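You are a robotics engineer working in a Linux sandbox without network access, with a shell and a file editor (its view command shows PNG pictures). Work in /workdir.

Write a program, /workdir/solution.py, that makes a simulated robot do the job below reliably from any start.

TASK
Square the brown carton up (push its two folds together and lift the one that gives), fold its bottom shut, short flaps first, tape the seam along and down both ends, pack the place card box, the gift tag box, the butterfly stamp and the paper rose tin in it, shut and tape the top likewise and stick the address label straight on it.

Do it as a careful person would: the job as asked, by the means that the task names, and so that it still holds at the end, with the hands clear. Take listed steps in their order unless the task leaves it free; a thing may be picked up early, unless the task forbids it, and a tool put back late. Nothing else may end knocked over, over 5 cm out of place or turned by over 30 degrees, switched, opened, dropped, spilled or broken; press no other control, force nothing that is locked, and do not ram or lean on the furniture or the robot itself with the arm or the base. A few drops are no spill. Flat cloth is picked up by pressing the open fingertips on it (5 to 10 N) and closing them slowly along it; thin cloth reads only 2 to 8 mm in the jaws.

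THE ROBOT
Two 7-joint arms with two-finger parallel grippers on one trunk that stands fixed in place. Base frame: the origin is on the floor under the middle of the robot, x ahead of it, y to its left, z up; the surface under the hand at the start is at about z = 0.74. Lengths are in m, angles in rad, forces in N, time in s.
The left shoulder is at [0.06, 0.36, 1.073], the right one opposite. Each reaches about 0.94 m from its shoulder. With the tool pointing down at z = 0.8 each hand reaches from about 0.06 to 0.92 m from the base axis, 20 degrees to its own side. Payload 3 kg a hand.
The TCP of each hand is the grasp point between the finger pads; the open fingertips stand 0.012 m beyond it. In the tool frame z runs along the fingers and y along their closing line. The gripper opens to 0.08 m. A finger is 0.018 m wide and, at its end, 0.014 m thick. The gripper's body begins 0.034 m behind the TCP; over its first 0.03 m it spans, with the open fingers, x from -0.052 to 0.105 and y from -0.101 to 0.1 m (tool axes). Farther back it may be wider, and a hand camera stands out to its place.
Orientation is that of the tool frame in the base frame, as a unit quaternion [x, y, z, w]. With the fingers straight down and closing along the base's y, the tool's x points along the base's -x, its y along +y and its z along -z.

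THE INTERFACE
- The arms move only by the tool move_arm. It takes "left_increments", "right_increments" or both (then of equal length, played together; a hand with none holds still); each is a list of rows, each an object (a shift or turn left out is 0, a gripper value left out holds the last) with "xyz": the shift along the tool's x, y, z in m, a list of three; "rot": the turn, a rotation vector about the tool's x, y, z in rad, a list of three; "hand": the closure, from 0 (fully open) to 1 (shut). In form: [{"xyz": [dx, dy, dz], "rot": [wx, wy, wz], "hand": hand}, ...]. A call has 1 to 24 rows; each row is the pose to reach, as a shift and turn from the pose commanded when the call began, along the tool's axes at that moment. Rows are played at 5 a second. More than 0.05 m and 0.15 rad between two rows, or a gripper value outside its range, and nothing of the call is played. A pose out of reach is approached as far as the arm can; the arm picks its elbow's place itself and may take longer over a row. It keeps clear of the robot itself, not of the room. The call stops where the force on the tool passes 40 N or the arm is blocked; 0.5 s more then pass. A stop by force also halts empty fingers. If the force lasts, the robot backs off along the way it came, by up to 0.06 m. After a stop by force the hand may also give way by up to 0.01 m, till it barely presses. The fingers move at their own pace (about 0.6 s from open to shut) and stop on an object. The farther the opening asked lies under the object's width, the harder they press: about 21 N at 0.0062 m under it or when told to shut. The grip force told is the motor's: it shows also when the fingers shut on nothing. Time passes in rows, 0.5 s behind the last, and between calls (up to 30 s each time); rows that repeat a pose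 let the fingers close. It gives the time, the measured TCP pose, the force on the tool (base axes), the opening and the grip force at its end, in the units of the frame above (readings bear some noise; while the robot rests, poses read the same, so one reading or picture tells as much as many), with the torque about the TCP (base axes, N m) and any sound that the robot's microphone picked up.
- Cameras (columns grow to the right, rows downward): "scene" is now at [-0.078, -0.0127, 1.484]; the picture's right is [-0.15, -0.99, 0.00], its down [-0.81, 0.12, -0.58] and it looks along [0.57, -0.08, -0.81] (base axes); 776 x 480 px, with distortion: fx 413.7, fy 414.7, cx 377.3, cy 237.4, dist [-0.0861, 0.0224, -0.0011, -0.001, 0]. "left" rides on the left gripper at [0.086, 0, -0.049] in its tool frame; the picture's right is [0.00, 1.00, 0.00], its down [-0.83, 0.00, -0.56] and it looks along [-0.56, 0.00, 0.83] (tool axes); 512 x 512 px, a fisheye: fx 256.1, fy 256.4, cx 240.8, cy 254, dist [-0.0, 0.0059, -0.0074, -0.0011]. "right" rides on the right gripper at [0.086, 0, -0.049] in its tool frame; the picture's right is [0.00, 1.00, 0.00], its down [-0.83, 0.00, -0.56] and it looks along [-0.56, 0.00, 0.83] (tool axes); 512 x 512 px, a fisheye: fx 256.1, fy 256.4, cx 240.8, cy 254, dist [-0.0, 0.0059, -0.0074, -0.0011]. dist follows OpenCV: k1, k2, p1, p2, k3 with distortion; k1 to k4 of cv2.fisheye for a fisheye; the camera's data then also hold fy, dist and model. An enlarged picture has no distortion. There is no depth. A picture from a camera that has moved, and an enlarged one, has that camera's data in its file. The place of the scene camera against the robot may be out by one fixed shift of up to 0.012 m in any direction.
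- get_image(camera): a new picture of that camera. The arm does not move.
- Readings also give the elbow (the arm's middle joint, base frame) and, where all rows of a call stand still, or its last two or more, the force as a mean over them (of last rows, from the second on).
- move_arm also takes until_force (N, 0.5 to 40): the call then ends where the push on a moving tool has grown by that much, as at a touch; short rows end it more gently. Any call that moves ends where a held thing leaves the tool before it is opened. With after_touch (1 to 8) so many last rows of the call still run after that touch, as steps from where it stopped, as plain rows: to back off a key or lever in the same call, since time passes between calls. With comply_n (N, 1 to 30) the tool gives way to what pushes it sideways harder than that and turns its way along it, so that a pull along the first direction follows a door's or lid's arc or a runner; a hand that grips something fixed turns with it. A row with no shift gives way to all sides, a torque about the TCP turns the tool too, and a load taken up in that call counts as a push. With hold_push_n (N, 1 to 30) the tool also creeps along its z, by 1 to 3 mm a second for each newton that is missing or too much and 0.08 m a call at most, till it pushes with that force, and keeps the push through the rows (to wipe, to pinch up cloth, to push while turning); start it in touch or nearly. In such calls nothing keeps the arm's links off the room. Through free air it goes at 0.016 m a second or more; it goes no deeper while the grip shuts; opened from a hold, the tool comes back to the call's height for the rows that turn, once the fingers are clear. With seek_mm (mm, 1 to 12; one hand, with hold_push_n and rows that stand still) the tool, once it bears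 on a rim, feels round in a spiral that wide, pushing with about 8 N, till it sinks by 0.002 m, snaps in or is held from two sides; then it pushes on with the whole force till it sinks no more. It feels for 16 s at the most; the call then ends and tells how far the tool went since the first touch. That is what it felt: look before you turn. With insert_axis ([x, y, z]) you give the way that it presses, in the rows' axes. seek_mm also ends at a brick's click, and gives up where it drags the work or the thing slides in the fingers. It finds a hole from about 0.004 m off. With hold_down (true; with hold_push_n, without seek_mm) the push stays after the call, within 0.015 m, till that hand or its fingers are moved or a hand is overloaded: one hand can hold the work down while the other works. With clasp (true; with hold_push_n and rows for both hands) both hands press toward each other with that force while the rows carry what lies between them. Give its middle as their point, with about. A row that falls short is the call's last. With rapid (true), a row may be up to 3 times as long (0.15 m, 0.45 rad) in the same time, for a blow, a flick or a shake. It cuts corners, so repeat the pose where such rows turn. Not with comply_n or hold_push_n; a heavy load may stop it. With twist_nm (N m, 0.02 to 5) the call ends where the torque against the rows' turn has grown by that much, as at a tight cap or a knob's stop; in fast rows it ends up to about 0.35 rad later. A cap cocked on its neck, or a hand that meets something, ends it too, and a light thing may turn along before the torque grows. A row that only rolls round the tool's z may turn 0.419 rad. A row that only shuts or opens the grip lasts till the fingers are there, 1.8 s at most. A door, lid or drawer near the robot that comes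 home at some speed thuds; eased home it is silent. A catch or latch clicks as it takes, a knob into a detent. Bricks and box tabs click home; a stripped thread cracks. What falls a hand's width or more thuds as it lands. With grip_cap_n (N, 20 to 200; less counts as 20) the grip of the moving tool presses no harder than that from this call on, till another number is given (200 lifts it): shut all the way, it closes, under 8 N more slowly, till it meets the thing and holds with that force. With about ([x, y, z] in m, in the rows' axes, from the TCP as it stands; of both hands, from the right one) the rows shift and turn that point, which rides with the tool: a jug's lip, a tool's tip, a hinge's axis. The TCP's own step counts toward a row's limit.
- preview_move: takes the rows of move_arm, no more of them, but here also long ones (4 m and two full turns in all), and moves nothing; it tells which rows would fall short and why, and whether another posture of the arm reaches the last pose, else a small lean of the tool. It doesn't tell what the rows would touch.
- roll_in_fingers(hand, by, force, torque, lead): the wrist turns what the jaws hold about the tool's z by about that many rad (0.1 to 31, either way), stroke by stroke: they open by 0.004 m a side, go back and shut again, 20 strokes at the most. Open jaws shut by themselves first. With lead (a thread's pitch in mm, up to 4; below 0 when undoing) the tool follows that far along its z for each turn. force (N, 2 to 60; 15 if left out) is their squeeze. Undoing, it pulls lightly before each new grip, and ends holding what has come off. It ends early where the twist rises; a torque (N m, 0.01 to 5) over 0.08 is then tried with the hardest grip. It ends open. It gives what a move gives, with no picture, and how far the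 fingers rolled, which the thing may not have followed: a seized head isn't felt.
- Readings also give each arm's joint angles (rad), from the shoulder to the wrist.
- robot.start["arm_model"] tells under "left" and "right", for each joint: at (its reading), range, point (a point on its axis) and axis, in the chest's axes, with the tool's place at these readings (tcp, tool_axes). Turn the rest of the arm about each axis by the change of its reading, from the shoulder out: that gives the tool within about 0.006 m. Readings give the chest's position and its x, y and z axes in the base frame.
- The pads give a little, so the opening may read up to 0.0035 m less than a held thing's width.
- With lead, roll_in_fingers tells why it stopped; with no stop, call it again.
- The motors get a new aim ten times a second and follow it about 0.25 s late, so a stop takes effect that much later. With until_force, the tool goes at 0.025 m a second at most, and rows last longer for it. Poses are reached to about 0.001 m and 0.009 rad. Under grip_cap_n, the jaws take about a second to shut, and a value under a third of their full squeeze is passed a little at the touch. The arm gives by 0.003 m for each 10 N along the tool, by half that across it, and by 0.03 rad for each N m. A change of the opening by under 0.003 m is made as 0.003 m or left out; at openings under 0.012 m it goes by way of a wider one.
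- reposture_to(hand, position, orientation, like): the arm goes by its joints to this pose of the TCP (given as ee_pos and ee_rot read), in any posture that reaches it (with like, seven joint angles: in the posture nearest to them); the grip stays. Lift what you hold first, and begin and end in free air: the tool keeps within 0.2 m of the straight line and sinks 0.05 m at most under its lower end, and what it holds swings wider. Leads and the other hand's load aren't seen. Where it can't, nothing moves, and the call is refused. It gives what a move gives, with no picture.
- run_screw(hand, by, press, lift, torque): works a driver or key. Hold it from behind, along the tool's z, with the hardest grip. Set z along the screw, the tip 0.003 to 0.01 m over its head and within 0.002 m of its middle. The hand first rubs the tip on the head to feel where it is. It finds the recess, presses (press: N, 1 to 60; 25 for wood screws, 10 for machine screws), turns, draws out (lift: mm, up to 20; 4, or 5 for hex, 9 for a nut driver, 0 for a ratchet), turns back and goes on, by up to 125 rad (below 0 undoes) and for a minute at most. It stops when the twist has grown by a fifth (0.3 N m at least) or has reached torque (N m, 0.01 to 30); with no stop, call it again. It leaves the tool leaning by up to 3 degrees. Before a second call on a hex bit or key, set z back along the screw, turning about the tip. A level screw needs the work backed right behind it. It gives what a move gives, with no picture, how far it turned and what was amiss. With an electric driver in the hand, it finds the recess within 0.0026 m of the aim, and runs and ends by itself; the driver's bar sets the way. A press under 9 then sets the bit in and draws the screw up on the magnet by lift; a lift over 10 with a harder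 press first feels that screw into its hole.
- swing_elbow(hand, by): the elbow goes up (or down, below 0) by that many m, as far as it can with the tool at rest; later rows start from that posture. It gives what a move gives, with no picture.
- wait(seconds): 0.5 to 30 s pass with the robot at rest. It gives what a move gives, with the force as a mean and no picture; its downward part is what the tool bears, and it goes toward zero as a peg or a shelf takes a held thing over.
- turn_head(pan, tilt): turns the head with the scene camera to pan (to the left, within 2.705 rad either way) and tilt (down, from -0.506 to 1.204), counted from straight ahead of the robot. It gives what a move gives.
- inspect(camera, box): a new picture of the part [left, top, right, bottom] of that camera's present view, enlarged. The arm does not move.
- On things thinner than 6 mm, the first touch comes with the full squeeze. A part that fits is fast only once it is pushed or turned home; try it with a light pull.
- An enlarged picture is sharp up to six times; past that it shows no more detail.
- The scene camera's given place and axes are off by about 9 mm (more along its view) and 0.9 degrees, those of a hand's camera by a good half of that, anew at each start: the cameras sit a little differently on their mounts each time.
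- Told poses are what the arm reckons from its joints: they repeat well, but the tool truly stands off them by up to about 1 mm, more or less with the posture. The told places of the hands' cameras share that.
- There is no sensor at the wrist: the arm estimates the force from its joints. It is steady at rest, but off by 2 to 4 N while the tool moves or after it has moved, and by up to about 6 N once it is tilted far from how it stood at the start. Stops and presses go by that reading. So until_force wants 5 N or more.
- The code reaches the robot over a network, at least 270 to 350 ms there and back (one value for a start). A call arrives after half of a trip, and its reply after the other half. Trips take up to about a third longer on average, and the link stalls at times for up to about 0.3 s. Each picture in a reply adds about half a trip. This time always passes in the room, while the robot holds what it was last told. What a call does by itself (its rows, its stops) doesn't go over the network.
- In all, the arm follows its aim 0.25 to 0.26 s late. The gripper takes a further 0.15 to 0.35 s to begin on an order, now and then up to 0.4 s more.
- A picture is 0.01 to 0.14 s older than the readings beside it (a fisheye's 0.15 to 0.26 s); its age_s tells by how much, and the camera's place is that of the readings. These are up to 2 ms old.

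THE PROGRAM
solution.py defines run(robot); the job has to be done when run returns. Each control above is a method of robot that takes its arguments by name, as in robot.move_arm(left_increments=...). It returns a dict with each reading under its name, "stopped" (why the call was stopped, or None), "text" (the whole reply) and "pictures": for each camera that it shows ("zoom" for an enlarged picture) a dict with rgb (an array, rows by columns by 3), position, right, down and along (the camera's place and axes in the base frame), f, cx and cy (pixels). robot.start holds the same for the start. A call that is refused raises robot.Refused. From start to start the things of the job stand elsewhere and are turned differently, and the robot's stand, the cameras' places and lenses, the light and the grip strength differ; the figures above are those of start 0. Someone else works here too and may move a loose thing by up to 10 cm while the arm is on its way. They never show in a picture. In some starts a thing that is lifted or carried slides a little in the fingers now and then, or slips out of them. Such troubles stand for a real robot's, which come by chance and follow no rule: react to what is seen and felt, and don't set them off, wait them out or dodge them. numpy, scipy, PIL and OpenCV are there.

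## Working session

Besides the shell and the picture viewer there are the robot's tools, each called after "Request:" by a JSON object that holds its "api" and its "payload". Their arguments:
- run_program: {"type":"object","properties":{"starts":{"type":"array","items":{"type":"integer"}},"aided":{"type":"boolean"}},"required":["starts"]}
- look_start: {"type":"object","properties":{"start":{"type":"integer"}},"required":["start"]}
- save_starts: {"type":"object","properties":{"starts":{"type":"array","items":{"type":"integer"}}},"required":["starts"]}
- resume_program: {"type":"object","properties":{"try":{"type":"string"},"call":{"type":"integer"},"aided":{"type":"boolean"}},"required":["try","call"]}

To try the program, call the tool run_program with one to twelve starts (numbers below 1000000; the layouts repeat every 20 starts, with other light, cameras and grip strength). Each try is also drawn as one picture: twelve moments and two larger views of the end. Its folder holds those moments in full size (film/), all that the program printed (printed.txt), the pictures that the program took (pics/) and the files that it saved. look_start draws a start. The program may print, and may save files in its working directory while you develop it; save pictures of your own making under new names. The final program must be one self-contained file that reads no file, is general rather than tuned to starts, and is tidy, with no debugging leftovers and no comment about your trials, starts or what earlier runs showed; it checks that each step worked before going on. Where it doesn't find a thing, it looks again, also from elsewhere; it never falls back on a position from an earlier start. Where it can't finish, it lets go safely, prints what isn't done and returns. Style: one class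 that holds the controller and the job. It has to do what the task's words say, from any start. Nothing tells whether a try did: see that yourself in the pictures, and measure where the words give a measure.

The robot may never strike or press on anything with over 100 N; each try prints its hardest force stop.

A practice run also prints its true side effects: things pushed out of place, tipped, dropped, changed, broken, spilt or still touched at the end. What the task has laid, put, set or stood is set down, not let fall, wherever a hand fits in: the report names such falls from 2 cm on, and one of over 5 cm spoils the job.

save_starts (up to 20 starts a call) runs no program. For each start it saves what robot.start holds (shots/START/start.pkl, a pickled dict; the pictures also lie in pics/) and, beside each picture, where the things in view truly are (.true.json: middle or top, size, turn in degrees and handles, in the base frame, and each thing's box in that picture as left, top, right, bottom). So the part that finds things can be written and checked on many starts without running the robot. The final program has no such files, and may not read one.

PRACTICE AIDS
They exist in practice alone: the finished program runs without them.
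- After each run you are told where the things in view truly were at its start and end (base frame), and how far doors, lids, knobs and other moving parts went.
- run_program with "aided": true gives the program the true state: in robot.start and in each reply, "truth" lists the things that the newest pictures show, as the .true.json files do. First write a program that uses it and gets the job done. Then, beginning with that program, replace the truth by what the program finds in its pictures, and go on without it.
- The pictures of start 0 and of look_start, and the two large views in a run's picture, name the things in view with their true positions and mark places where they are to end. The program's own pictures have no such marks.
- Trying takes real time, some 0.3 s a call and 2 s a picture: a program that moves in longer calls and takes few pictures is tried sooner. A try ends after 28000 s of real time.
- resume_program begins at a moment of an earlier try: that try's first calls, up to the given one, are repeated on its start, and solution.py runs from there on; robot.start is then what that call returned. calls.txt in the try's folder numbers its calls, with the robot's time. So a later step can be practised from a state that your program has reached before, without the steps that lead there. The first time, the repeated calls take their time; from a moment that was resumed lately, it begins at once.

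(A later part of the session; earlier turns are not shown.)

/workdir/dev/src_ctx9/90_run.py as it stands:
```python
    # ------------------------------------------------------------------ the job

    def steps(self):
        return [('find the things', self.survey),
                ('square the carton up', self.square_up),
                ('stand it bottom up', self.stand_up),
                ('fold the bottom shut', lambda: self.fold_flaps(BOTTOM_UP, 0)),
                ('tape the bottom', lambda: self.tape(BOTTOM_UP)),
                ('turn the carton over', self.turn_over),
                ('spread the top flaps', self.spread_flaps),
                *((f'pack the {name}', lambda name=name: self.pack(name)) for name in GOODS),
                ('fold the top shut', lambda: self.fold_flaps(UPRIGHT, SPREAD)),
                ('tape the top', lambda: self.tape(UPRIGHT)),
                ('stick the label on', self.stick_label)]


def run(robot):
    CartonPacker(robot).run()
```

```bash
cd /workdir; cat tools/jl.py; cat tools/kin.py; sed -n 1,200p tools/aik.py; cat tools/build.py; cat tools/brief.sh
```

```text
import sys,glob,pickle; sys.path.insert(0,'/workdir/tools')
import numpy as np
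from kin import *
np.set_printoptions(precision=3,suppress=True,linewidth=200)
def calls(pat='080*'):
    out=[]
    for f in sorted(glob.glob('/workdir/runs/%s/joints.pkl'%pat)):
        L,am=pickle.load(open(f,'rb'))
        for c in L:
            if c['control']!='move_arm' or c['stopped']: continue
            for h in ARM:
                rows=c['k'].get(h+'_increments')
                if not rows: continue
                q0,p,quat=c['before'][h]; R=Rot.from_quat(quat)
                P=[(p+R.apply(r['xyz']),R*Rot.from_rotvec(r['rot'])) for r in rows]
                out.append(dict(run=f.split('/')[-2],n=c['n'],h=h,q0=np.array(q0),q1=np.array(c['after'][h][0]),P=[(p,R)]+P,dt=c['dt'],stack=c['stack'],f=c['after'][h][4],two=sum(k.endswith('_increments') for k in c['k'])==2,k=c['k']))
    return out
def jac(h,q):
    pc,Rc,P,A=ARM[h].fk(q); return pc,Rc,np.r_[np.cross(A,pc-P).T,A.T]
def null(h,q):
    J=jac(h,q)[2]; n=np.linalg.svd(J)[2][-1]; return n
def minnorm(h,q,P,W=np.ones(7),sub=2):
    q=q.copy(); p0,R0,_=jac(h,q); off=p0-P[0][0]
    for p,R in P[1:]:
        for _ in range(3):
            pc,Rc,J=jac(h,q); e=np.r_[p+off-pc,Rot.from_matrix(R.as_matrix()@Rc.T).as_rotvec()]
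            q+=W*(J.T@np.linalg.solve((J*W)@J.T+1e-6*np.eye(6),e))
    return q
if __name__=='__main__':
    C=calls(); print(len(C)); k=0
    for c in C:
        L=sum(np.linalg.norm(a[0]-b[0])+0.2*(a[1].inv()*b[1]).magnitude() for a,b in zip(c['P'],c['P'][1:]))
        if L<1e-6 and np.abs(c['q1']-c['q0']).max()>0.004 and k<25: k+=1; print(c['run'],c['n'],c['h'],len(c['P'])-1,c['q0'],c['q1']-c['q0'],c['stack'][-3:])
    print(sum(1 for c in C if all(np.allclose(a[0],c['P'][0][0]) for a in c['P'])))
import numpy as np, pickle
from scipy.spatial.transform import Rotation as Rot
AM=pickle.load(open('/workdir/shots/0/start.pkl','rb'))['arm_model']
CH=np.array([0,0,1.073])
def rod(a,t):
    K=np.array([[0,-a[2],a[1]],[a[2],0,-a[0]],[-a[1],a[0],0]]); return np.eye(3)+np.sin(t)*K+(1-np.cos(t))*K@K
class Arm:
    def __init__(s,h):
        m=AM[h]; s.q0=np.array(m['at']); s.lim=np.array(m['range']); s.P=np.array(m['point'])+CH
        s.A=np.array(m['axis']); s.A/=np.linalg.norm(s.A,axis=1)[:,None]; s.tcp=np.array(m['tcp'])+CH; s.R0=Rot.from_matrix(np.array(m['tool_axes']).T).as_matrix()
    def fk(s,q):
        R=np.eye(3); t=np.zeros(3); P=[];A=[]
        for i in range(7):
            P.append(R@s.P[i]+t); A.append(R@s.A[i]); Ri=rod(s.A[i],q[i]-s.q0[i])
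            t=t+R@(s.P[i]-Ri@s.P[i]); R=R@Ri
        return R@s.tcp+t,R@s.R0,np.array(P),np.array(A)
    def ik(s,p,R,q,it=60,null=0.1,margin=0.03):
        q=np.array(q,float); Rm=R.as_matrix(); mid=s.lim.mean(1); half=(s.lim[:,1]-s.lim[:,0])/2
        for k in range(it):
            pc,Rc,P,A=s.fk(q); e=np.r_[p-pc,0.3*Rot.from_matrix(Rm@Rc.T).as_rotvec()]
            J=np.r_[np.cross(A,pc-P).T,0.3*A.T]; Ji=J.T@np.linalg.inv(J@J.T+1e-4*np.eye(6))
            u=(q-mid)/half; g=-u**5*half
            dq=Ji@e+(null if k<it-8 else 0)*(np.eye(7)-Ji@J)@g
            n=np.abs(dq).max(); dq*=min(1,0.3/max(n,1e-9))
            q=np.clip(q+dq,s.lim[:,0]+margin,s.lim[:,1]-margin)
            if n<1e-4: break
        pc,Rc,P,A=s.fk(q)
        return q,np.linalg.norm(p-pc)+0.3*Rot.from_matrix(Rm@Rc.T).magnitude()
    def margin(s,q): return np.minimum(q-s.lim[:,0],s.lim[:,1]-q)
ARM={h:Arm(h) for h in ('left','right')}
if __name__=='__main__':
    np.set_printoptions(precision=4,suppress=True)
    print(ARM['right'].fk([-0.819,-1.213,1.482,2.763,2.852,0.855,0.49])[0],'vs 0.5069 -0.1578 1.0281')
    print(ARM['left'].fk([-0.54,0.52,0.8,2.67,-1.79,0.4,1.93])[0],'vs 0.3645 0.1797 0.7593')
    for h in ARM:
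        p,R,P,A=ARM[h].fk(np.zeros(7)); print(h,p,R,P,A,sep='\n')
import numpy as np
from scipy.spatial.transform import Rotation as Rot
LIM=np.array([[-2.86,2.86],[-1.73,1.73],[-2.86,2.86],[0.10,3.04],[-2.86,2.86],[-0.58,3.12],[-3.65,2.08]])
Q7=np.arange(-3.65,2.08,0.03)
def postures(side,p,R,q7=Q7):
    """side=+1 left, -1 right. returns q (n,7), elbow, wrist"""
    S=np.array([0.06,0.36*side,1.073]); Rm=R.as_matrix(); sg=-side
    c,s=np.cos(sg*q7)[:,None],np.sin(sg*q7)[:,None]
    x6=Rm[:,0]*c-Rm[:,1]*s; y6=Rm[:,0]*s+Rm[:,1]*c; z6=Rm[:,2]
    D=p-0.207*z6+0.088*x6-S; d2=(D*D).sum(1)
    a,b=np.hypot(0.0825,0.316),np.hypot(0.0825,0.384); off=np.arctan2(0.0825,0.316)+np.arctan2(0.0825,0.384)
    with np.errstate(invalid='ignore'):
        q4=off+np.arccos((d2-a*a-b*b)/(2*a*b))
        fx=0.0825*np.cos(q4)-0.316*np.sin(q4)-0.0825; fz=0.0825*np.sin(q4)+0.316*np.cos(q4)+0.384
        A,B=-(D*x6).sum(1),D@z6; mid=np.arctan2(A,B); dl=np.arccos(fz/np.hypot(A,B))
    out=[]
    for q6 in (mid+dl,mid-dl):
        q6=(q6+1.87)%(2*np.pi)-1.87
        z5=z6*np.cos(q6)[:,None]-x6*np.sin(q6)[:,None]; x4=(D-fz[:,None]*z5)/fx[:,None]; y4=np.cross(z5,x4)
        q5=np.arctan2(-(y6*x4).sum(1),(y6*y4).sum(1))
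        z3=z5*np.cos(q4)[:,None]-x4*np.sin(q4)[:,None]; x3=np.cross(y4,z3)
        for f in (1,-1):
            q2=f*np.arccos(np.clip(z3[:,2],-1,1)); q1=np.arctan2(f*z3[:,1],f*z3[:,0]); q3=np.arctan2(f*y4[:,2],-f*x3[:,2])
            out.append(np.c_[sg*q1,q2,sg*q3,q4,sg*q5,q6,q7,S+0.316*z3+0.0825*x3,S+D])
    o=np.vstack(out); o=o[np.isfinite(o).all(1)]
    m=margin(o[:,:7]); o=o[m>0]
    return o[:,:7],o[:,7:10],o[:,10:]
def margin(q): return np.minimum(q-LIM[:,0],LIM[:,1]-q).min(-1)
def plan(side,P,jump=0.5,zmin=0.95,q0=None):
    """max-min margin path"""
    prev=None; hist=[]
    for p,R in P:
        q,e,w=postures(side,p,R); k=(e[:,2]>zmin)&(side*e[:,1]>0.12); q=q[k]; e=e[k]
        if len(q)==0: return -1,None
        m=margin(q)
        if prev is None:
            val=m if q0 is None else np.where(np.abs(q-q0).max(1)<jump,m,-0.5); arg=None
        else:
            D=np.abs(q[:,None]-prev[0][None]); V=np.where(D.max(2)<jump,np.minimum(prev[1][None],m[:,None])-1e-3*(D**2).sum(2),-0.5); arg=V.argmax(1); val=V.max(1)
        prev=(q,val); hist.append((q,arg,e))
    i=prev[1].argmax(); best=prev[1][i]; Q=[]
    for q,arg,e in hist[::-1]:
        Q.append(np.r_[q[i],e[i]]); i=arg[i] if arg is not None else None
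    return best,np.array(Q[::-1])
def dense(P,step=0.03,rstep=0.12):
    out=[P[0]]
    for (p0,R0),(p,R) in zip(P,P[1:]):
        rv=(R0.inv()*R).as_rotvec(); n=max(1,int(np.ceil(max(np.linalg.norm(p-p0)/step,np.linalg.norm(rv)/rstep))))
        out+=[(p0+(p-p0)*k/n,R0*Rot.from_rotvec(rv*k/n)) for k in range(1,n+1)]
    return out
if __name__=='__main__':
    from kin import ARM
    np.set_printoptions(precision=3,suppress=True)
    for h,sd in (('left',1),('right',-1)):
        q=np.array([-0.33,0.84,1.04,1.64,-0.37,1.48,0.82]); p,R,P,A=ARM[h].fk(q); print(postures(sd,p,Rot.from_matrix(R),q[6:]),P[3])
    print(ARM['left'].lim,ARM['right'].lim)
"""build.py final | build.py FIRST LAST [-v names] [-r run] [-x extra.py]"""
import sys,glob,base64,pickle,zlib
src=''.join(open(f).read() for f in sorted(glob.glob('/workdir/src/*.py'))); a=sys.argv[1:]
if a[0]!='final':
    opt=lambda k: a[a.index(k)+1] if k in a else None
    first,last=int(a[0]),int(a[1]); saved=None
    if opt('-r'):
        d=glob.glob('/workdir/runs/%s*'%opt('-r'))[0]; f=glob.glob(d+'/**/state_%s.pkl'%(opt('-s') or first),recursive=True)[0]; st=pickle.load(open(f,'rb'))
        import numpy as np
        if st[0].get('scene'): st[0]['scene']['rgb']=np.zeros((*st[0]['scene']['rgb'].shape[:2],0),np.uint8)
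        saved=base64.b64encode(pickle.dumps(st)).decode(); print('resume',d.split('/')[-1],'call',st[1])
    src+='\nFIRST,LAST,VERBOSE,SAVED=%r\n'%((first,last,(opt('-v') or '').split(','),saved),)+open('/workdir/dev/harness.py').read()
    src+=open(opt('-x')).read() if opt('-x') else '\ndef EXTRA(s): pass\n'
open('/workdir/solution.py','w').write(src); compile(src,'solution.py','exec')
#!/bin/bash
# brief.sh n [pattern]: short view of the troubles in the last n runs
for d in $(ls -d /workdir/runs/* | tail -${1:-1}); do echo "## $(basename $d)"; cat $d/log.txt | grep -E "${2:-FAIL|TROUBLE|Trouble in|STOP|LABEL|ELBOW|MOVED|see .* False}" | grep -v "TROUBLE left .0.6.*1.08\|TROUBLE left .0.599.*1.08\|TROUBLE right . *0.6 *-0.4" | sed "s/  */ /g; s/'//g; s/<lambda>:*[0-9]*, //g; s/<genexpr>:*[0-9]*, //g; s/; the commanded pose[^[]*/ /" | cut -c1-170 | head -${3:-24}; done
```

```bash
cd /workdir; cat src/25_room.py src/30_poses.py src/40_carton.py
```

```text
    # ------------------------------------------------------------------ finding room

    @staticmethod
    def swept(steps, balls=HAND):
        """The balls that the hands fill in these steps."""
        return np.vstack([np.c_[point + attitude.apply(balls[:, :3]), balls[:, 3]]
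                          for step in steps for point, attitude in step.values()])

    @staticmethod
    def beads(outline):
        return np.c_[outline[:, :3], np.zeros(len(outline))]

    def around_carton(self):
        return [name for name in BULK if name in self.places and name not in ('flat carton', 'carton', 'site', 'table edge')]

    def room(self, balls, places, names):
        """How far balls of a thing's frame stay from the named things (0.03 at most, below 0 where they overlap)."""
        least = np.full(len(places), 0.03)
        for name in names:
            there = self.places[name]
            origins = (places[:, 0] - there[0] + 1j * (places[:, 1] - there[1])) * np.exp(-1j * np.radians(there[3]))
            spins = np.exp(1j * np.radians(places[:, 3] - there[3]))
            for x0, x1, y0, y1, height in BULK[name]:
                over = np.maximum(places[0, 2] + balls[:, 2] - there[2] - height, 0)
                low = over - balls[:, 3] < 0.03
                if low.any():
                    points = origins[:, None] + spins[:, None] * (balls[low, 0] + 1j * balls[low, 1])
                    beside = np.abs(points - np.clip(points.real, x0, x1) - 1j * np.clip(points.imag, y0, y1))
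                    inside = np.min([points.real - x0, x1 - points.real, points.imag - y0, y1 - points.imag], axis=0)
                    away = np.hypot(beside, over[low]) - np.maximum(inside, 0) * (over[low] == 0)
                    least = np.minimum(least, (away - balls[low, 3]).min(1))
        return least

    def room_to_slide(self, outline, start, places, names):
        """The room that an outline has at each of the places, and on its straight way there."""
        return np.min([self.room(self.beads(outline), start + share * (places - start), names) + leeway
                       for share, leeway in ((0.33, 0.008), (0.67, 0.008), (1, 0.002))], axis=0)

    @staticmethod
    def cramp(step, places, least):
        """By how much a wrist comes nearer to its shoulder than least, if the hands take a step at each place."""
        origins, spins = places[:, 0] + 1j * places[:, 1], np.exp(1j * np.radians(places[:, 3]))
        spans = [np.abs(origins + spins * complex(*(point + attitude.apply(WRIST))[:2])
                        - complex(SHOULDER[0], SIDE[hand] * SHOULDER[1])) for hand, (point, attitude) in step.items()]
        return np.maximum(least - np.min(spans, axis=0), 0)

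    @staticmethod
    def grid(place, x, y, yaw):
        """All places that lie off a place by one of the offsets each in x, y and yaw."""
        return place + np.stack(np.meshgrid(x, y, 0, yaw), -1).reshape(-1, 4)

    # ------------------------------------------------------------------ steps, in the frame of the thing worked on

    @staticmethod
    def inward(hand, point, tilt, roll=0):
        """The fingertips' edge at a point, the fingers tilted from straight down toward the other hand."""
        side = SIDE[hand]
        return bring(TIP_EDGE, point, turn(Y, roll) * turn(X, -side * tilt) * frame(-Z, -side * Y))

    def on_flat(self, height):
        """Both hands on top of the flat carton."""
        return {'left': self.inward('left', (0, 0.09, height - 0.0045), 0),
                'right': self.inward('right', (0, -0.225, height), 0)}

    def at_folds(self, angle, squeeze, right_tilt=8, left_angle=0, left_tilt=8, shift=0):
        """The fingertips in the two folds, the right one raised by an angle round the crease between them."""
        crease = np.array([0, shift - 0.11, 0.0037])
        return {'left': self.inward('left', crease + turn(X, left_angle).apply(Y) * (0.22 - squeeze), left_tilt),
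                'right': self.inward('right', crease - turn(X, -angle).apply(Y) * (0.15 - squeeze), right_tilt)}

    def raising(self):
        return [self.at_folds(*row) for row in (
            (1.8, -0.009), (1.8, 0.009), (6, 0.009), (12, 0.007), (20, 0.004), (30, 0.002),
            (40, 0.0015, 20, 3, 30, -0.01), (52, 0.0015, 19, 6, 48, -0.025), (65, 0.0015, 12, 8, 58, -0.04),
            (78, 0.002, 6, 9, 63, -0.05), (92, 0.0035, 0, 9, 65, -0.05))]

    def overbending(self):
        bending = [(angle, np.interp(angle, (106, 127), (0.0035, 0.002)), -3) for angle in (99, 106, 113, 120, 127, 133)]
        easing = [(angle, (angle - 100) * 4e-5, 0) for angle in (125, 115, 105, 95, 84)]
        return [{'right': self.at_folds(*row, shift=-0.05)['right']} for row in bending + easing]

    def clasp(self, hold, angle, gap, lift=0.0):
        """Both hands at the end walls of a carton that has rolled by an angle and is lifted off the table."""
        (x0, x1, z0, z1), (x, z), roll = hold
        spin = turn(Y, angle)
        height = lift - spin.apply([(a, 0, b) for a in (x0, x1) for b in (z0, z1)])[:, 2].min()
        point = spin.apply((x, 0, z)) + height * Z
        return {hand: self.inward(hand, point + side * (END + gap) * Y, 83, roll + angle) for hand, side in SIDE.items()}

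    @staticmethod
    def at_short_flaps(hinge, angle, radius, tilt, face=1):
        """The inner finger of each open hand on the outer (1) or inner (-1) face of a short flap."""
        step = {}
        for hand, side in SIDE.items():
            attitude = turn(X, -side * tilt) * DOWN
            along, normal = turn(X, side * angle).apply([Z, side * face * Y])
            rim = min((TIP - side * y * Y for y in (0.04, 0.054)), key=lambda part: attitude.apply(part) @ normal)
            middle = TIP - side * 0.047 * Y
            lead = 0.003 + attitude.apply(middle - rim) @ normal
            step[hand] = bring(middle, (0, side * 0.11, hinge) + radius * along + lead * normal, attitude)
        return step

    @staticmethod
    def at_long_flaps(hinge, angle, radius, tilt, face=1):
        """The left hand on the far long flap and the right hand on the near one."""
        step = {}
        for hand, side in SIDE.items():
            along, normal = turn(Y, -side * angle).apply([Z, side * face * X])
            lead = 0.003 + 0.0088 * abs(np.cos(np.radians(angle + tilt)))
            step[hand] = bring(TIP, (side * 0.076, 0, hinge + 0.004) + radius * along + lead * normal,
                               turn(Y, side * tilt) * DOWN)
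        return step

    @staticmethod
    def beside_long_flaps(hinge, spread):
        """The fingers just outside the edges of the long flaps, which lean out by an angle."""
        reach = 0.101 + 0.076 * np.sin(np.radians(spread))
        return {hand: bring(TIP, (side * reach, 0, hinge + 0.043), turn(Y, side * (15 - spread / 3)) * DOWN)
                for hand, side in SIDE.items()}

    @staticmethod
    def at_corners(diagonal, height, gap):
        """Two opposite corners of the carton, each between the half-open fingers of a hand."""
        step = {}
        for hand, side in SIDE.items():
            corner, out = side * np.array([diagonal * FLANK, END, 0]), side * unit((diagonal, 1, 0))
            step[hand] = bring(TIP, corner + (gap - 0.0162) * out + height * Z, frame(-Z, out))
        return step

    @staticmethod
    def on_seam(top):
        return {'left': bring(0 * TIP, (0, 0.07, top), turn(X, -25) * frame(-Z, Y))}

    @staticmethod
    def at_gun(tilt, point):
        """The right hand on the gun's handle, its camera toward the nose."""
        return {'right': (np.array(point, float), turn(Y, -tilt) * frame(-Z, X))}

    @staticmethod
    def on_handle():
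        """The right hand upright on the top of the gun's handle, where it passes over the label feeder."""
        return {'right': (np.array([0.035, 0, 0.047]), DOWN)}

    @staticmethod
    def at_goods(name):
        """The left hand across a thing, pitched so that its camera stays above the carton's wall."""
        pitch, along, _, _ = STOWAGE[name]
        return {'left': (np.array([along, 0, GOODS[name][2] - 0.003]), turn(Y, -pitch) * frame(-Z, X))}

    @staticmethod
    def at_label(hand, along, height):
        """The fingertips over the label's middle line, slanting so that they close across its faces.

        The left hand comes in askew, which keeps its wrist off the right shoulder."""
        part, skew = (TIP - 0.007 * X, -30) if hand == 'left' else (TIP, 0)
        return {hand: bring(part, (along, 0, FEEDER + height), turn(Y, 55) * turn(Z, skew) * frame(X, -Y))}

    @staticmethod
    def on_label(hand, along, height, tilt=0):
        """The fingertips on the label's middle line, the hand leaning out over its free end."""
        return {hand: bring(TIP, (along, 0, FEEDER + height), turn(Y, tilt) * frame(-Z, X))}

    def with_roller(self, along, height, lean):
        """The right hand with the gun's roller over the seam, at a distance right of the middle."""
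        gun = turn(X, lean) * Rotation.from_matrix(np.c_[-Z, Y, X])
        point, attitude = self.at_gun(*GUN_HELD)['right']
        return {'right': ((0, -along, height) + gun.apply(point - ROLLER), gun * attitude)}

    # ------------------------------------------------------------------ squaring up and turning over

    def play(self, place, *steps, **options):
        return self.move(*(placed(place, step) for step in steps), **options)

    def hover(self, place, step, height, gap, like=None, onward=()):
        """Comes down from the height at which the hands travel to some way above a step.

        With a posture to aim for, it first makes sure that the arms can take the step and the onward ones."""
        goal = placed(place, shifted(step, height * Z))
        above = overhead(goal)
        self.rise(goal)
        for hand in goal if like else ():
            self.prepare(hand, above[hand], like, [goal, placed(place, step), *onward])
        self.move(above, above, goal, gap=gap)

    def approach(self, name, step, height, gap, like=None, onward=()):
        """Hovers over a thing and looks whether it is still there; if not, finds it anew and comes again."""
        for _ in range(4):
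            place = self.places[name]
            self.hover(place, step, height, gap, like, onward)
            if self.see(name, self.look('scene', place), shown=0.5) and apart(self.places[name], place) < 0.014:
                self.places[name] = place
                return place
            self.rest()
            self.find(name)
        raise RuntimeError(f'the {name} does not stay in one place')

    def squaring_place(self, tolerance):
        """Where the hands have most room and reach to square the carton up: its own place, if that nearly does."""
        place, things = self.places['flat carton'], self.around_carton()
        places = self.grid(place, np.arange(-10, 11) * 0.01, np.arange(-16, 17) * 0.005, np.arange(-9, 10) * 5)
        hands = self.swept(self.raising() + [shifted(self.clasp(STAND_UP, 0, 0.02), y * Y) for y in (-0.055, -0.085)])
        room = np.min([self.room(hands, places, things),
                       self.room_to_slide(block(*BULK['flat carton'][0][:4], 0, count=10), place, places, things),
                       self.room(self.beads(block(-0.07, 0.07, -0.26, 0.11, 0, count=3)), places, ['table edge'])], axis=0)
        strain = (np.maximum(np.abs(places[:, 3] - 4) - 14, 0) / 500 + np.maximum(np.abs(places[:, 0] - 0.51) - 0.09, 0) / 4
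                  + self.cramp(shifted(self.clasp(STAND_UP, 0, 0.03), -0.08 * Y), places, 0.36) / 4)
        way = apart(places, place)
        merit = np.minimum(room, 0.013) - strain - 0.03 * way
        return place if merit[way.argmin()] > merit.max() - tolerance else places[merit.argmax()]

    def slide_flat(self, tolerance):
        """Slides the flat carton to where it is best squared up."""
        for _ in range(3):
            place, goal = self.places['flat carton'], self.squaring_place(tolerance)
            if apart(goal, place) == 0:
                return
            there = self.approach('flat carton', self.on_flat(0.0125), 0.07, 0, ELBOW_UP, [placed(goal, self.on_flat(0.0085))])
            if apart(there, place) == 0:
                self.play(place, self.on_flat(0.017), pace=0.02)
                self.play(place, self.on_flat(0.0085), pace=0.003)
                self.play(goal, self.on_flat(0.0085), pace=0.005)
                self.shift(SIDE, 0.02 * Z, pace=0.01)
                self.rest()
                self.places['flat carton'], tolerance = goal, 0.008
                self.find('flat carton')

    def squeeze(self, place):
        """How hard the two hands press toward each other."""
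        return (self.force('left') - self.force('right')) @ heading(place[3] + 90) / 2

    def open_folds(self):
        """Pushes the folds together and lifts the right one. It gives only if the push is level with its crease."""
        for attempt, offset in enumerate((0, 0.001, 0, -0.001, 0.002, 0)):
            self.slide_flat(0.008 if attempt else 0.003)
            steps = [{**step, **shifted({'right': step['right']}, offset * Z)} for step in self.raising()[:6]]
            place = self.places['flat carton']
            onward = [placed(place, step) for step in self.raising() + self.overbending()]
            if apart(self.approach('flat carton', steps[0], 0.07, 0.048, ELBOW_UP, onward), place) > 0:
                continue
            self.play(place, shifted(steps[0], 0.015 * Z), pace=0.03)
            self.play(place, steps[0], pace=0.004)
            free = self.squeeze(place)
            self.play(place, steps[1], pace=0.005)
            self.play(place, *steps[2:], pace=0.005)
            if 2.5 < self.squeeze(place) - free < 13:
                return place
            if self.squeeze(place) - free > 13:
                self.play(place, *steps[4::-1], pace=0.005)
            self.rest()
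            self.find('flat carton')
        raise RuntimeError('neither fold gives')

    def square_up(self):
        """Opens the flat carton and bends its walls on past upright, as the card springs back."""
        if self.cramp(self.at_gun(*GUN_HELD), self.places['gun'][None], GUN_SPAN) > 0.01:
            self.slide_gun(lambda: self.gun_stand('flat carton'))
        place, steps = self.open_folds(), self.raising()
        self.play(place, *steps[6:], pace=0.01)
        left = {'left': steps[-1]['left']}
        self.play(place, shifted(left, (0, 0.02, 0.002)), pace=0.004)
        self.play(place, shifted(left, (0, 0.04, 0.04)), shifted(left, (0, 0.1, 0.2)))
        self.play(place, *self.overbending()[:6], pace=0.01)
        self.play(place, *self.overbending()[6:], pace=0.01)
        self.shift(['right'], 0.02 * Z, pace=0.006)
        self.shift(['right'], 0.1 * Z - 0.05 * Y)
        del self.places['flat carton']
        self.leave(np.append(spot(place, (0, -0.08, 0)), place[3]), lying(BOTTOM_UP, 87, 83, 79, 75), 0)

    def leave(self, place, shapes, doubt=0.014):
        """Takes the hands away and looks whether the carton has the place and one of the shapes that it should."""
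        self.rest()
        self.places['carton'], self.shapes = place, shapes
        if apart(self.find('carton'), place) < doubt:
            self.places['carton'] = place

    def station(self, mid, *steps):
        """The place with the most room to fold and tape the carton at, and to take these steps too."""
        top = mid + LID
        turning = [placed(np.array([0, 0, 0, yaw]), self.at_corners(diagonal, top - 0.025, 0.02))
                   for diagonal, yaws in ((1, (0, 50, 100)), (-1, (-80, -40, 0))) for yaw in yaws]
        folding = [self.beside_long_flaps(mid + HINGE, SPREAD if mid == UPRIGHT else 0)]
        taping = [self.with_roller(0.113, top, 50), self.with_roller(0.13, top - 0.055, 80)]
        places = self.grid(np.array([0, 0, TABLE, -15]), np.arange(0.4, 0.585, 0.005), np.arange(-0.07, 0.24, 0.005), 0)
        things = self.around_carton()
        room = np.min([self.room(self.swept(turning + folding + list(steps)), places, things),
                       self.room(self.swept(taping), places, set(things) - {'gun'}),
                       self.room(self.beads(disc(0, 0, 0.137, 0, count=48)), places, things),
                       self.room(self.beads(disc(0, 0, 0.118, 0)), places, ['table edge'])], axis=0)
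        return places[np.argmax(np.minimum(room, 0.02) - 0.05 * np.linalg.norm(places[:, :2] - (0.51, 0.05), axis=1))]

    def roll_over(self, hold, goal, shapes):
        """Clasps the carton by its end walls, rolls it by a quarter turn away from the robot and sets it down."""
        def rolling(start):
            return [placed(start + (goal - start) * angle / 90, self.clasp(hold, angle, -0.0035, 0.025))
                    for angle in range(0, 91, 6)]

        leaving = [placed(goal, self.clasp(hold, 90, gap, lift)) for gap, lift in ((0.015, 0), (0.02, 0.06), (0.04, 0.12))]
        place = self.approach('carton', self.clasp(hold, 0, 0.03), 0.06, 0.04, CLASPING, rolling(self.places['carton']) + leaving)
        self.play(place, self.clasp(hold, 0, 0.02), pace=0.012)
        free = self.squeeze(place)
        self.play(place, self.clasp(hold, 0, -0.0035), pace=0.004)
        if self.squeeze(place) - free < 2.5:
            raise RuntimeError('the carton is not between the hands')
        self.move(rolling(place)[0], pace=0.008)
        self.move(*rolling(place)[1:])
        self.play(goal, self.clasp(hold, 90, -0.0035), pace=0.004)
        for step, pace in zip(leaving, (0.005, 0.03, 0.045)):
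            self.move(step, pace=pace)
        self.leave(goal, shapes)

    def stand_up(self):
        gun = self.places['gun']
        self.places['gun'] = self.gun_stand()
        self.places['site'] = self.station(BOTTOM_UP, self.clasp(STAND_UP, 90, 0.015), self.clasp(LAY_DOWN, 0, 0.015))
        self.places['gun'] = gun
        self.roll_over(STAND_UP, self.places['site'], standing(BOTTOM_UP, 0))

    def lay_down(self):
        places = self.grid(self.places['carton'], np.arange(-8, 13) * 0.01, np.arange(-8, 9) * 0.01, np.arange(-2, 7) * 5)
        hands = self.swept([self.clasp(LAY_DOWN, 90, 0.015), self.clasp(SET_UPRIGHT, 0, 0.015)])
        room = np.min([self.room(hands, places, self.around_carton()),
                       self.room(self.beads(block(-0.127, 0.053, -END, END, 0)), places, self.around_carton()),
                       self.room(self.beads(block(-0.06, 0.053, -END, END, 0)), places, ['table edge'])], axis=0)
        strain = np.linalg.norm((places - (0.55, 0.05, TABLE, -5)) * (1, 0.5, 0, 0.003), axis=1)
        self.roll_over(LAY_DOWN, places[np.argmax(np.minimum(room, 0.02) - 0.06 * strain)], lying(LID, 87.5, 90))

    def set_upright(self):
        self.places['site'] = self.station(UPRIGHT, self.clasp(SET_UPRIGHT, 90, 0.015))
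        self.roll_over(SET_UPRIGHT, self.places['site'], standing(UPRIGHT, 0))

    def turn_on(self, mid, diagonal, yaw, onward):
        """Turns the shut carton to a yaw at its site, between fingers that stand round two opposite corners.

        Its ends are alike, so from then on it counts as being at the onward yaw."""
        site, height = self.places['site'], mid + LID - 0.025
        place = self.approach('carton', self.at_corners(diagonal, height, 0.014), 0.06, 0.05)
        goal = site + (0, 0, 0, yaw)
        self.play(place, self.at_corners(diagonal, height, 0.014), pace=0.02)
        self.play(place, self.at_corners(diagonal, height, 0.0005), pace=0.004)
        self.move(*(placed(place + (goal - place) * k / 20, self.at_corners(diagonal, height, 0.0005)) for k in range(1, 21)))
        self.play(goal, self.at_corners(diagonal, height, 0.014), pace=0.004)
        self.play(goal, self.at_corners(diagonal, height + 0.06, 0.014), pace=0.02)
        self.leave(site + (0, 0, 0, onward), self.shapes, 0)

    # ------------------------------------------------------------------ the flaps

    def fold_short_flaps(self, hinge, most):
        """Bends the short flaps right down to the end walls, from where they spring back to about level."""
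        start = self.at_short_flaps(hinge, -14, 0.055, 30)
        place = self.approach('carton', start, 0.09, 0.08)
        self.play(place, start, pace=0.03)
        for angles in ((0, 30, 60, 90, 110, 125, 140), (150, 160, 168, most, most), (160, 140, 120, 100, 80)):
            self.play(place, *(self.at_short_flaps(hinge, angle, np.interp(angle, (0, 90), (0.055, 0.038)),
                                                   np.clip(165 - angle, -3, 30)) for angle in angles), pace=0.007)
        self.play(place, shifted(self.at_short_flaps(hinge, 0, 0.055, 30), 0.1 * Z))
        return place

    def fold_long_flaps(self, place, hinge, spread):
        """Folds the long flaps down from how far they lean out. Returns False if they catch on the short ones."""
        def fold(*angles, **options):
            return self.play(place, *(self.at_long_flaps(hinge, angle, np.interp(angle, (0, 90), (0.052, 0.037)),
                                                         min(15 + 0.3 * angle, 30)) for angle in angles), pace=0.006, **options)

        start = self.beside_long_flaps(hinge, spread)
        self.hover(place, start, 0.06, 0.032)
        self.play(place, start, pace=0.02)
        free = fold(0, 15, 30, 45, until_force=18)
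        if free:
            fold(60, 75, 90, 100)
            self.play(place, self.at_long_flaps(hinge, 30, 0.06, 24), pace=0.01)
        self.play(place, shifted(self.at_long_flaps(hinge, -10, 0.06, 15), 0.05 * Z))
        return free

    def fold_flaps(self, mid, spread):
        for most in (175, 180, 184):
            place = self.fold_short_flaps(mid + HINGE, most)
            if self.fold_long_flaps(place, mid + HINGE, spread):
                return self.leave(place, standing(mid, 42))
        raise RuntimeError('the long flaps catch on the short ones')

    def spread_flaps(self):
        """Bends the long top flaps outward, so that a hand fits in between."""
        hinge = UPRIGHT + HINGE
        start = self.at_long_flaps(hinge, 14, 0.06, 30, -1)
        place = self.approach('carton', start, 0.08, 0.032)
        self.play(place, start, pace=0.02)
        self.play(place, *(self.at_long_flaps(hinge, angle, 0.06, 30 + angle / 4, -1) for angle in range(0, -91, -15)),
                  pace=0.007)
        self.play(place, *(self.at_long_flaps(hinge, angle, 0.06, 10, -1) for angle in (-65, -40, -15)), pace=0.01)
        self.leave(place, standing(UPRIGHT, -SPREAD))
```

```bash
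cd /workdir; cat src/50_tape.py src/60_pack.py src/70_label.py src/90_run.py
```

```text
    # ------------------------------------------------------------------ the tape

    def grasp(self, name, step, width, like=None, onward=()):
        """Takes a step onto a thing and grips it. Gives up if the hand's camera shows it elsewhere than it was."""
        (hand, (_, attitude)), = step.items()
        place, opening = self.places[name], min(width + 0.022, 0.08)
        before = shifted(step, attitude.apply(-0.04 * Z))
        self.hover(place, step, 0.09, opening, like, onward)
        if not self.see(name, self.look(hand)):
            self.rest()
            self.find(name)
            return False
        if apart(self.places[name], place) > 0.012:
            return False
        place = self.places[name]
        self.play(place, before)
        if (self.play(place, step, pace=0.005, until_force=14)
                and self.see(name, self.look(hand), shown=0.7) and apart(self.places[name], place) < 0.008):
            self.places[name] = place
            self.grip(hand, 0)
            if abs(self.gap(hand) - width) < 0.006:
                return True
            self.grip(hand, opening)
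        self.play(place, before, pace=0.01)
        return False

    def gun_stand(self, *others, home=None):
        """The nearest place for the gun at which the hand has room on its handle, or else the one nearest to home."""
        gun, things = self.places['gun'], {*self.around_carton(), *others} - {'gun'}
        places = self.grid(gun, np.arange(-26, 27) * 0.005, np.arange(-16, 17) * 0.005, np.arange(-2, 3) * 6)
        outline = np.vstack([block(*part[:4], 0, count=3) for part in BULK['gun']])
        hand = self.swept([self.at_gun(*GUN_HELD) if home is None else self.on_handle()])
        room = np.min([self.room_to_slide(outline, gun, places, things), self.room(hand, places, things),
                       self.room(self.beads(disc(0, 0, 0.02, 0)), places, ['table edge'])], axis=0)
        way = apart(places, gun)
        strain = 0.05 * way + self.cramp(self.at_gun(*GUN_HELD), places, GUN_SPAN) / 4
        merit = np.minimum(room, 0.012) - (strain if home is None else apart(places, home) / 5)
        return gun if merit[way.argmin()] > merit.max() - 0.004 else places[merit.argmax()]

    def grasp_gun(self, step, like, onward):
        gripped = self.grasp('gun', step, HANDLE, like, onward)
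        if gripped and not self.gun_fell and apart(self.places['gun'], self.gun_left) > 0.025:
            self.gun_home = self.gun_left = self.places['gun']  # someone else has put it there
        return gripped

    def slide_gun(self, choose):
        """Slides the gun over the table to the place that choose gives, unless it is there."""
        for _ in range(6):
            goal, step = choose(), self.on_handle()
            if apart(goal, self.places['gun']) == 0:
                return
            if self.grasp_gun(step, AT_REST, [placed(goal, step)]):
                self.play(goal, step, pace=0.006)
                self.grip('right', 2 * HANDLE)
                self.places['gun'] = goal
                self.gun_left = self.gun_left if self.gun_fell else goal
                self.shift(['right'], 0.03 * Z)
                return
        raise RuntimeError('the gun could not be moved')

    def over_gun(self, place, other):
        """The lowest step over the gun's place from which it can swing to another step and meet nothing."""
        (point, attitude), things = self.at_gun(*GUN_HELD)['right'], set(self.around_carton()) - {'gun'}
        corners = np.vstack([block(*part[:4], z, count=3)[:, :3] for part in BULK['gun'] for z in (0, part[4])])
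        balls = np.vstack([self.beads(attitude.inv().apply(corners - point)), HAND])
        for height in (0.12, 0.16, 0.2, 0.24):
            step = placed(place, {'right': (point + height * Z, attitude)})
            way = [{'right': blend(step['right'], other['right'], share)} for share in np.linspace(0, 1, 11)]
            if self.room(self.swept(way, balls), np.zeros((1, 4)), things)[0] > 0.025:
                break
        return step

    def take_gun(self, onward):
        """Picks the gun up and carries it to the first of the steps that it is to take."""
        for _ in range(6):
            self.slide_gun(lambda: self.gun_stand('site', 'carton'))
            if self.grasp_gun(self.at_gun(*GUN_HELD), AT_GUN, [self.over_gun(self.places['gun'], onward[0]), *onward]):
                self.held['right'] = 'gun'
                self.gun_left = self.gun_left if self.gun_fell else self.places['gun']
                self.shift(['right'], 0.04 * Z, pace=0.008)
                return self.move(self.over_gun(self.places['gun'], onward[0]), onward[0])
        raise RuntimeError('the gun could not be gripped')

    def put_gun_down(self):
        place, step = self.gun_left, self.at_gun(*GUN_HELD)
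        over = self.over_gun(place, self.aim)
        self.move(over, over, placed(place, shifted(step, 0.04 * Z)))
        self.play(place, shifted(step, 0.008 * Z), pace=0.008)
        self.play(place, shifted(step, -0.002 * Z), pace=0.002)
        del self.held['right']
        self.places['gun'], self.gun_fell = place, False
        self.grip('right', 2 * HANDLE)
        self.shift(['right'], self.aim['right'][1].apply(-0.06 * Z), pace=0.02)

    def tidy_gun(self):
        """Brings the gun back to where it belongs."""
        if self.gun_fell:
            self.take_gun([self.over_gun(self.gun_left, placed(self.places['gun'], self.at_gun(*GUN_HELD)))])
            self.put_gun_down()
            self.rest()
        for _ in range(2):
            if apart(self.find('gun'), self.gun_home) > 0.025:
                self.slide_gun(lambda: self.gun_stand('carton', home=self.gun_home))
                self.rest()

    def hold_shut(self, mid):
        """Presses the long flaps down with the left hand, on the half of the seam that is not taped next."""
        top = mid + LID
        place = self.approach('carton', self.on_seam(top), 0.11, 0.08)
        self.play(place, self.on_seam(top + 0.06), pace=0.012)
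        self.play(place, self.on_seam(top + 0.008), pace=0.005, gap=0.06)
        self.held['left'], self.shapes = 'flaps', standing(mid, 90)
        self.see('carton', self.look('scene', place), 0.03, shown=0.5)
        self.shapes = standing(mid, 42) + standing(mid, 90)

    def release_flaps(self):
        del self.held['left']
        self.shift(['left'], 0.06 * Z, pace=0.01)

    def stroke(self, top):
        """Rolls tape from the middle of the seam to its right end and on down the end wall."""
        def steps(*rows):
            return [placed(place, self.with_roller(along, top + height, lean)) for along, height, lean in rows]

        def roll(*rows, pace):
            self.move(*steps(*rows), pace=pace)

        place = self.places['carton']
        self.take_gun(steps((0.17, 0.08, 45), (-0.012, 0.04, 30), (-0.012, 0, 30), (0.111, 0, 50), (0.125, 0, 80),
                            (0.118, -0.06, 80), (0.21, 0.04, 55)))
        roll((-0.012, 0.04, 30), pace=0.045)
        roll((-0.012, 0.017, 30), pace=0.006)
        level = 0.017 - self.press('right', -Z, 7.5, 0.025)
        roll((0.04, level, 35), (0.08, level, 43), (0.111, level, 50), pace=0.01)
        roll((0.119, level + 0.001, 65), (0.125, level, 80), (0.129, level - 0.004, 80), (0.129, level - 0.011, 80), pace=0.004)
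        wall = 0.129 - self.press('right', heading(place[3] + 90), 6, 0.022)
        roll((wall, level - 0.06, 80), (wall, level - 0.06, 80), (wall + 0.01, level - 0.06, 80), pace=0.005)
        roll((0.17, -0.03, 72), (0.21, 0.04, 55), pace=0.02)
        self.put_gun_down()

    def taped(self, top):
        """Whether the tape, which is redder than the card, covers the right half of the seam and runs down the end."""
        self.hover(self.places['carton'], {'right': (np.array([0, -0.15, top]), frame(-Z, -Y))}, 0.1, 0.08, AT_REST)
        picture = self.look('right')
        if not self.see('carton', picture):
            return False
        red, green, _ = np.moveaxis(cv2.GaussianBlur(picture['rgb'].astype(np.float32), (0, 0), 1) / picture['white'], 2, 0)
        redness = np.log((red + 0.02) / (green + 0.02))
        line = np.array([(0, -y, top) for y in np.arange(0, 0.106, 0.005)]
                        + [(0, -END, top - depth) for depth in np.arange(0.012, 0.046, 0.004)])
        tints = {x: self.sample(picture, redness, spot(self.places['carton'], line + x * X)) for x in (-0.042, -0.011, 0.011, 0.042)}
        lead = np.minimum(tints[-0.011] - tints[-0.042], tints[0.011] - tints[0.042])
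        return median_filter(lead, 3).min() > 0.06

    def tape_half(self, mid):
        for _ in range(3):
            if self.taped(mid + LID):
                return self.leave(self.places['carton'], standing(mid, 90), 0)
            self.rest()
            self.hold_shut(mid)
            self.stroke(mid + LID)
            self.release_flaps()
            self.rest(['left'])
        raise RuntimeError('the tape does not hold')

    def taping(self, mid):
        """The arm can roll tape toward the right only, so the carton is turned for the second half of the seam."""
        return (lambda: self.tape_half(mid), lambda: self.turn_on(mid, 1, 100, -80),
                lambda: self.turn_on(mid, -1, 0, 0), lambda: self.tape_half(mid))


    # ------------------------------------------------------------------ the goods

    def best_grasp(self, name, place):
        """Of the ways round in which a thing can be gripped, the one that is in reach and turns the wrist least."""
        length, width, _ = GOODS[name]
        options = []
        for yaw in range(0, 360, 180 if length > width else 90 if SEARCH[name][0] else 15):
            step, azimuth = placed(np.array([0, 0, 0, yaw]), self.at_goods(name)), (place[3] + yaw) % 360
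            stretch = np.linalg.norm(wrist('left', placed(place, step)['left']))
            options.append((abs(azimuth - 165) + 200 * (azimuth > 256) + 4000 * max(stretch - 0.76, 0), yaw, step))
        return min(options)[2]

    def set_down(self, step):
        """Lowers what the left hand carries until it stands, at about this step, and lets go."""
        self.move(shifted(step, 0.012 * Z), pace=0.015)
        self.move(shifted(step, -0.002 * Z), pace=0.002, until_force=6)
        self.grip('left', GOODS[self.held.pop('left')][1] + 0.012)
        self.shift(['left'], 0.03 * Z, pace=0.01)
        self.rise(['left'])

    def pack(self, name):
        width, (_, _, x, z) = GOODS[name][1], STOWAGE[name]
        if not any(self.grasp(name, self.best_grasp(name, self.places[name]), width) for _ in range(6)):
            raise RuntimeError(f'the {name} could not be gripped')
        self.held['left'] = name
        self.shift(['left'], 0.04 * Z, pace=0.01)
        stowed = placed(np.array([x, 0, z, 180]), self.at_goods(name))
        self.set_down(placed(self.approach('carton', stowed, 0.2 - z, None), stowed))
        del self.places[name]

    def put_back(self, name):
        place, step = self.places[name], self.best_grasp(name, self.places[name])
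        self.hover(place, step, 0.06, None)
        self.set_down(placed(place, step))


    # ------------------------------------------------------------------ the label

    def make_way(self, hand):
        """Takes the right hand away from the feeder if the left one is to work there."""
        if hand == 'left':
            self.move({'right': (np.array([0.7, -0.5, 1.17]), DOWN)})

    def peel_label(self):
        """Slips a finger under the label's overhanging end, pinches it and draws it off the feeder."""
        for _ in range(4):
            place = self.places['label']
            near = np.linalg.norm(wrist('left', placed(place, self.at_label('left', -0.054, 0))['left'])) < 0.675
            hand = 'left' if near else 'right'
            steps = [self.at_label(hand, *row) for row in (
                (-0.054, -0.004), (-0.036, -0.004), (-0.036, 0.014), (-0.048, 0.032), (-0.048, 0.1))]
            self.make_way(hand)
            self.hover(place, steps[0], 0.05, 0.032, PEELING[hand], [placed(place, step) for step in steps[1:]])
            if not self.see('label', self.look(hand)):
                self.rest()
                self.find('label')
            elif apart(self.places['label'], place) < 0.012:
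                place = self.places['label']
                self.play(place, *steps[:2], pace=0.01)
                self.play(place, steps[2], pace=0.003, gap=0.012)
                self.grip(hand, 0)
                self.play(place, *steps[3:], pace=0.005)
                self.held[hand] = 'label'
                self.rise([hand])
                if not self.see('label', self.look('scene', place), 0.03):
                    return hand
                del self.held[hand]
        raise RuntimeError('the label could not be peeled off')

    def laying(self, hand):
        """The steps that set the label's free end down and then lower the rest."""
        return [self.at_label(hand, 0.052 - 0.0855 * np.cos(angle), 0.013 + 0.0855 * np.sin(angle))
                for angle in np.radians((55, 40, 25, 12, 4))]

    def release_label(self, hand, place):
        """Opens the upper finger and draws the lower one out from under the label."""
        del self.held[hand]
        self.shift([hand], self.aim[hand][1].apply(-0.005 * Y), gap=0.01, pace=0.002, dwell=2)
        self.shift([hand], -0.03 * heading(place[3]), pace=0.002)
        self.shift([hand], 0.05 * Z - 0.02 * heading(place[3]), pace=0.02)

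    def lay_label(self):
        """Lays the label on the carton. It clings to the finger, so the other hand holds it down meanwhile."""
        hand = next(iter(self.held), None) or self.peel_label()
        other, place = OTHER[hand], LABEL_PLACE * (1, 1, 1, -SIDE[hand])
        for _ in range(3):
            steps = [placed(place, step) for step in self.laying(hand)]
            goal = within(self.approach('carton', steps[0], 0.02, None, LAYING[hand],
                                        [placed(self.places['carton'], steps[-1])]), place)
            self.play(goal, *self.laying(hand), pace=0.005)
            self.hover(goal, self.on_label(other, 0.08, 0, 38), 0.04, 0.02, AT_REST)
            self.play(goal, self.on_label(other, 0.037, 0.018, 38), self.on_label(other, 0.037, 0.009, 38), pace=0.008)
            self.press(other, -Z, 10, 0.015)
            self.release_label(hand, goal)
            self.play(goal, self.on_label(other, 0.045, 0.03, 38), pace=0.005)
            self.rest()
            self.places['laid label'] = goal
            if self.see('laid label', self.look('scene', goal), 0.03):
                return
            self.grip(hand, 0)
            self.held[hand] = 'label'
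        raise RuntimeError('the label does not stay on the carton')

    def smooth_label(self):
        """Presses the label on, spot by spot, and looks whether it is straight."""
        place = self.places['laid label']
        place[3] %= 180
        self.hover(place, self.on_label('right', 0, 0), 0.03, 0.02)
        self.play(place, self.on_label('right', 0.014, 0.003), pace=0.01)
        level = 0.003 - self.press('right', -Z, 9, 0.015)
        for along in (0.014, 0.043, -0.014, -0.043):
            self.play(place, *(self.on_label('right', along, height) for height in (0.004, level, level, level, 0.004)),
                      pace=0.003)
        self.rest()
        if apart(self.find('laid label'), within(self.find('carton'), LABEL_PLACE)) > 0.02:
            raise RuntimeError('the label is not straight in its place')
    # ------------------------------------------------------------------ the job

    def steps(self):
        """What is to be done, each step with its actions. An action that fails can be begun again."""
        return [('find the things', self.survey),
                ('square the carton up', self.square_up),
                ('stand it bottom up', self.stand_up),
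                ('fold the bottom shut', lambda: self.fold_flaps(BOTTOM_UP, 0)),
                ('tape the bottom', *self.taping(BOTTOM_UP)),
                ('turn the carton over', self.lay_down, self.set_upright),
                ('spread the top flaps', self.spread_flaps),
                *((f'pack the {name}', lambda name=name: self.pack(name)) for name in GOODS),
                ('fold the top shut', lambda: self.fold_flaps(UPRIGHT, SPREAD)),
                ('tape the top', *self.taping(UPRIGHT), self.tidy_gun),
                ('stick the label on', self.lay_label, self.smooth_label)]

    def let_go(self):
        """Puts back what the hands carry, lets go of all else and takes them away."""
        for hand in SIDE:
            self.aim[hand], name = self.pose(hand), self.held.get(hand)
            if name == 'gun':
                self.shift([hand], 0.06 * Z - 0.06 * heading(self.places['carton'][3] + 90), pace=0.01)
                self.put_gun_down()
            elif name in GOODS:
                self.put_back(name)
            elif name is None:
                self.shift([hand], 0.02 * Z, pace=0.005, gap=min(self.gap(hand) + 0.015, 0.08), roughly=True)
        if 'left' in self.held:
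            self.release_flaps()
        self.rest()

    def put_label_back(self, hand):
        place = within(self.places['feeder'], (0.02, 0, 0, 0))
        self.make_way(hand)
        self.hover(place, self.laying(hand)[0], 0.02, None)
        self.play(place, *self.laying(hand), pace=0.005)
        self.release_label(hand, place)
        self.rest()

    def attempt(self, action):
        for _ in range(3):
            try:
                if self.stray:
                    self.find_stray()
                action()
                return True
            except RuntimeError as trouble:
                if not self.recover(trouble):
                    break
        return False

    def recover(self, trouble):
        print(f'Trouble: {trouble}.')
        for _ in range(3):
            try:
                self.let_go()
                return True
            except RuntimeError as error:
                print(f'Trouble in letting go: {error}.')
        return False

    def run(self):
        steps = self.steps()
        while steps and all(self.attempt(action) for action in steps[0][1:]):
            steps.pop(0)
        for hand in [hand for hand, name in self.held.items() if name == 'label']:
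            self.attempt(lambda: self.put_label_back(hand))
        print('Not done: ' + ', '.join(step[0] for step in steps) + '.' if steps else 'The job is done.')


def run(robot):
    CartonPacker(robot).run()
```

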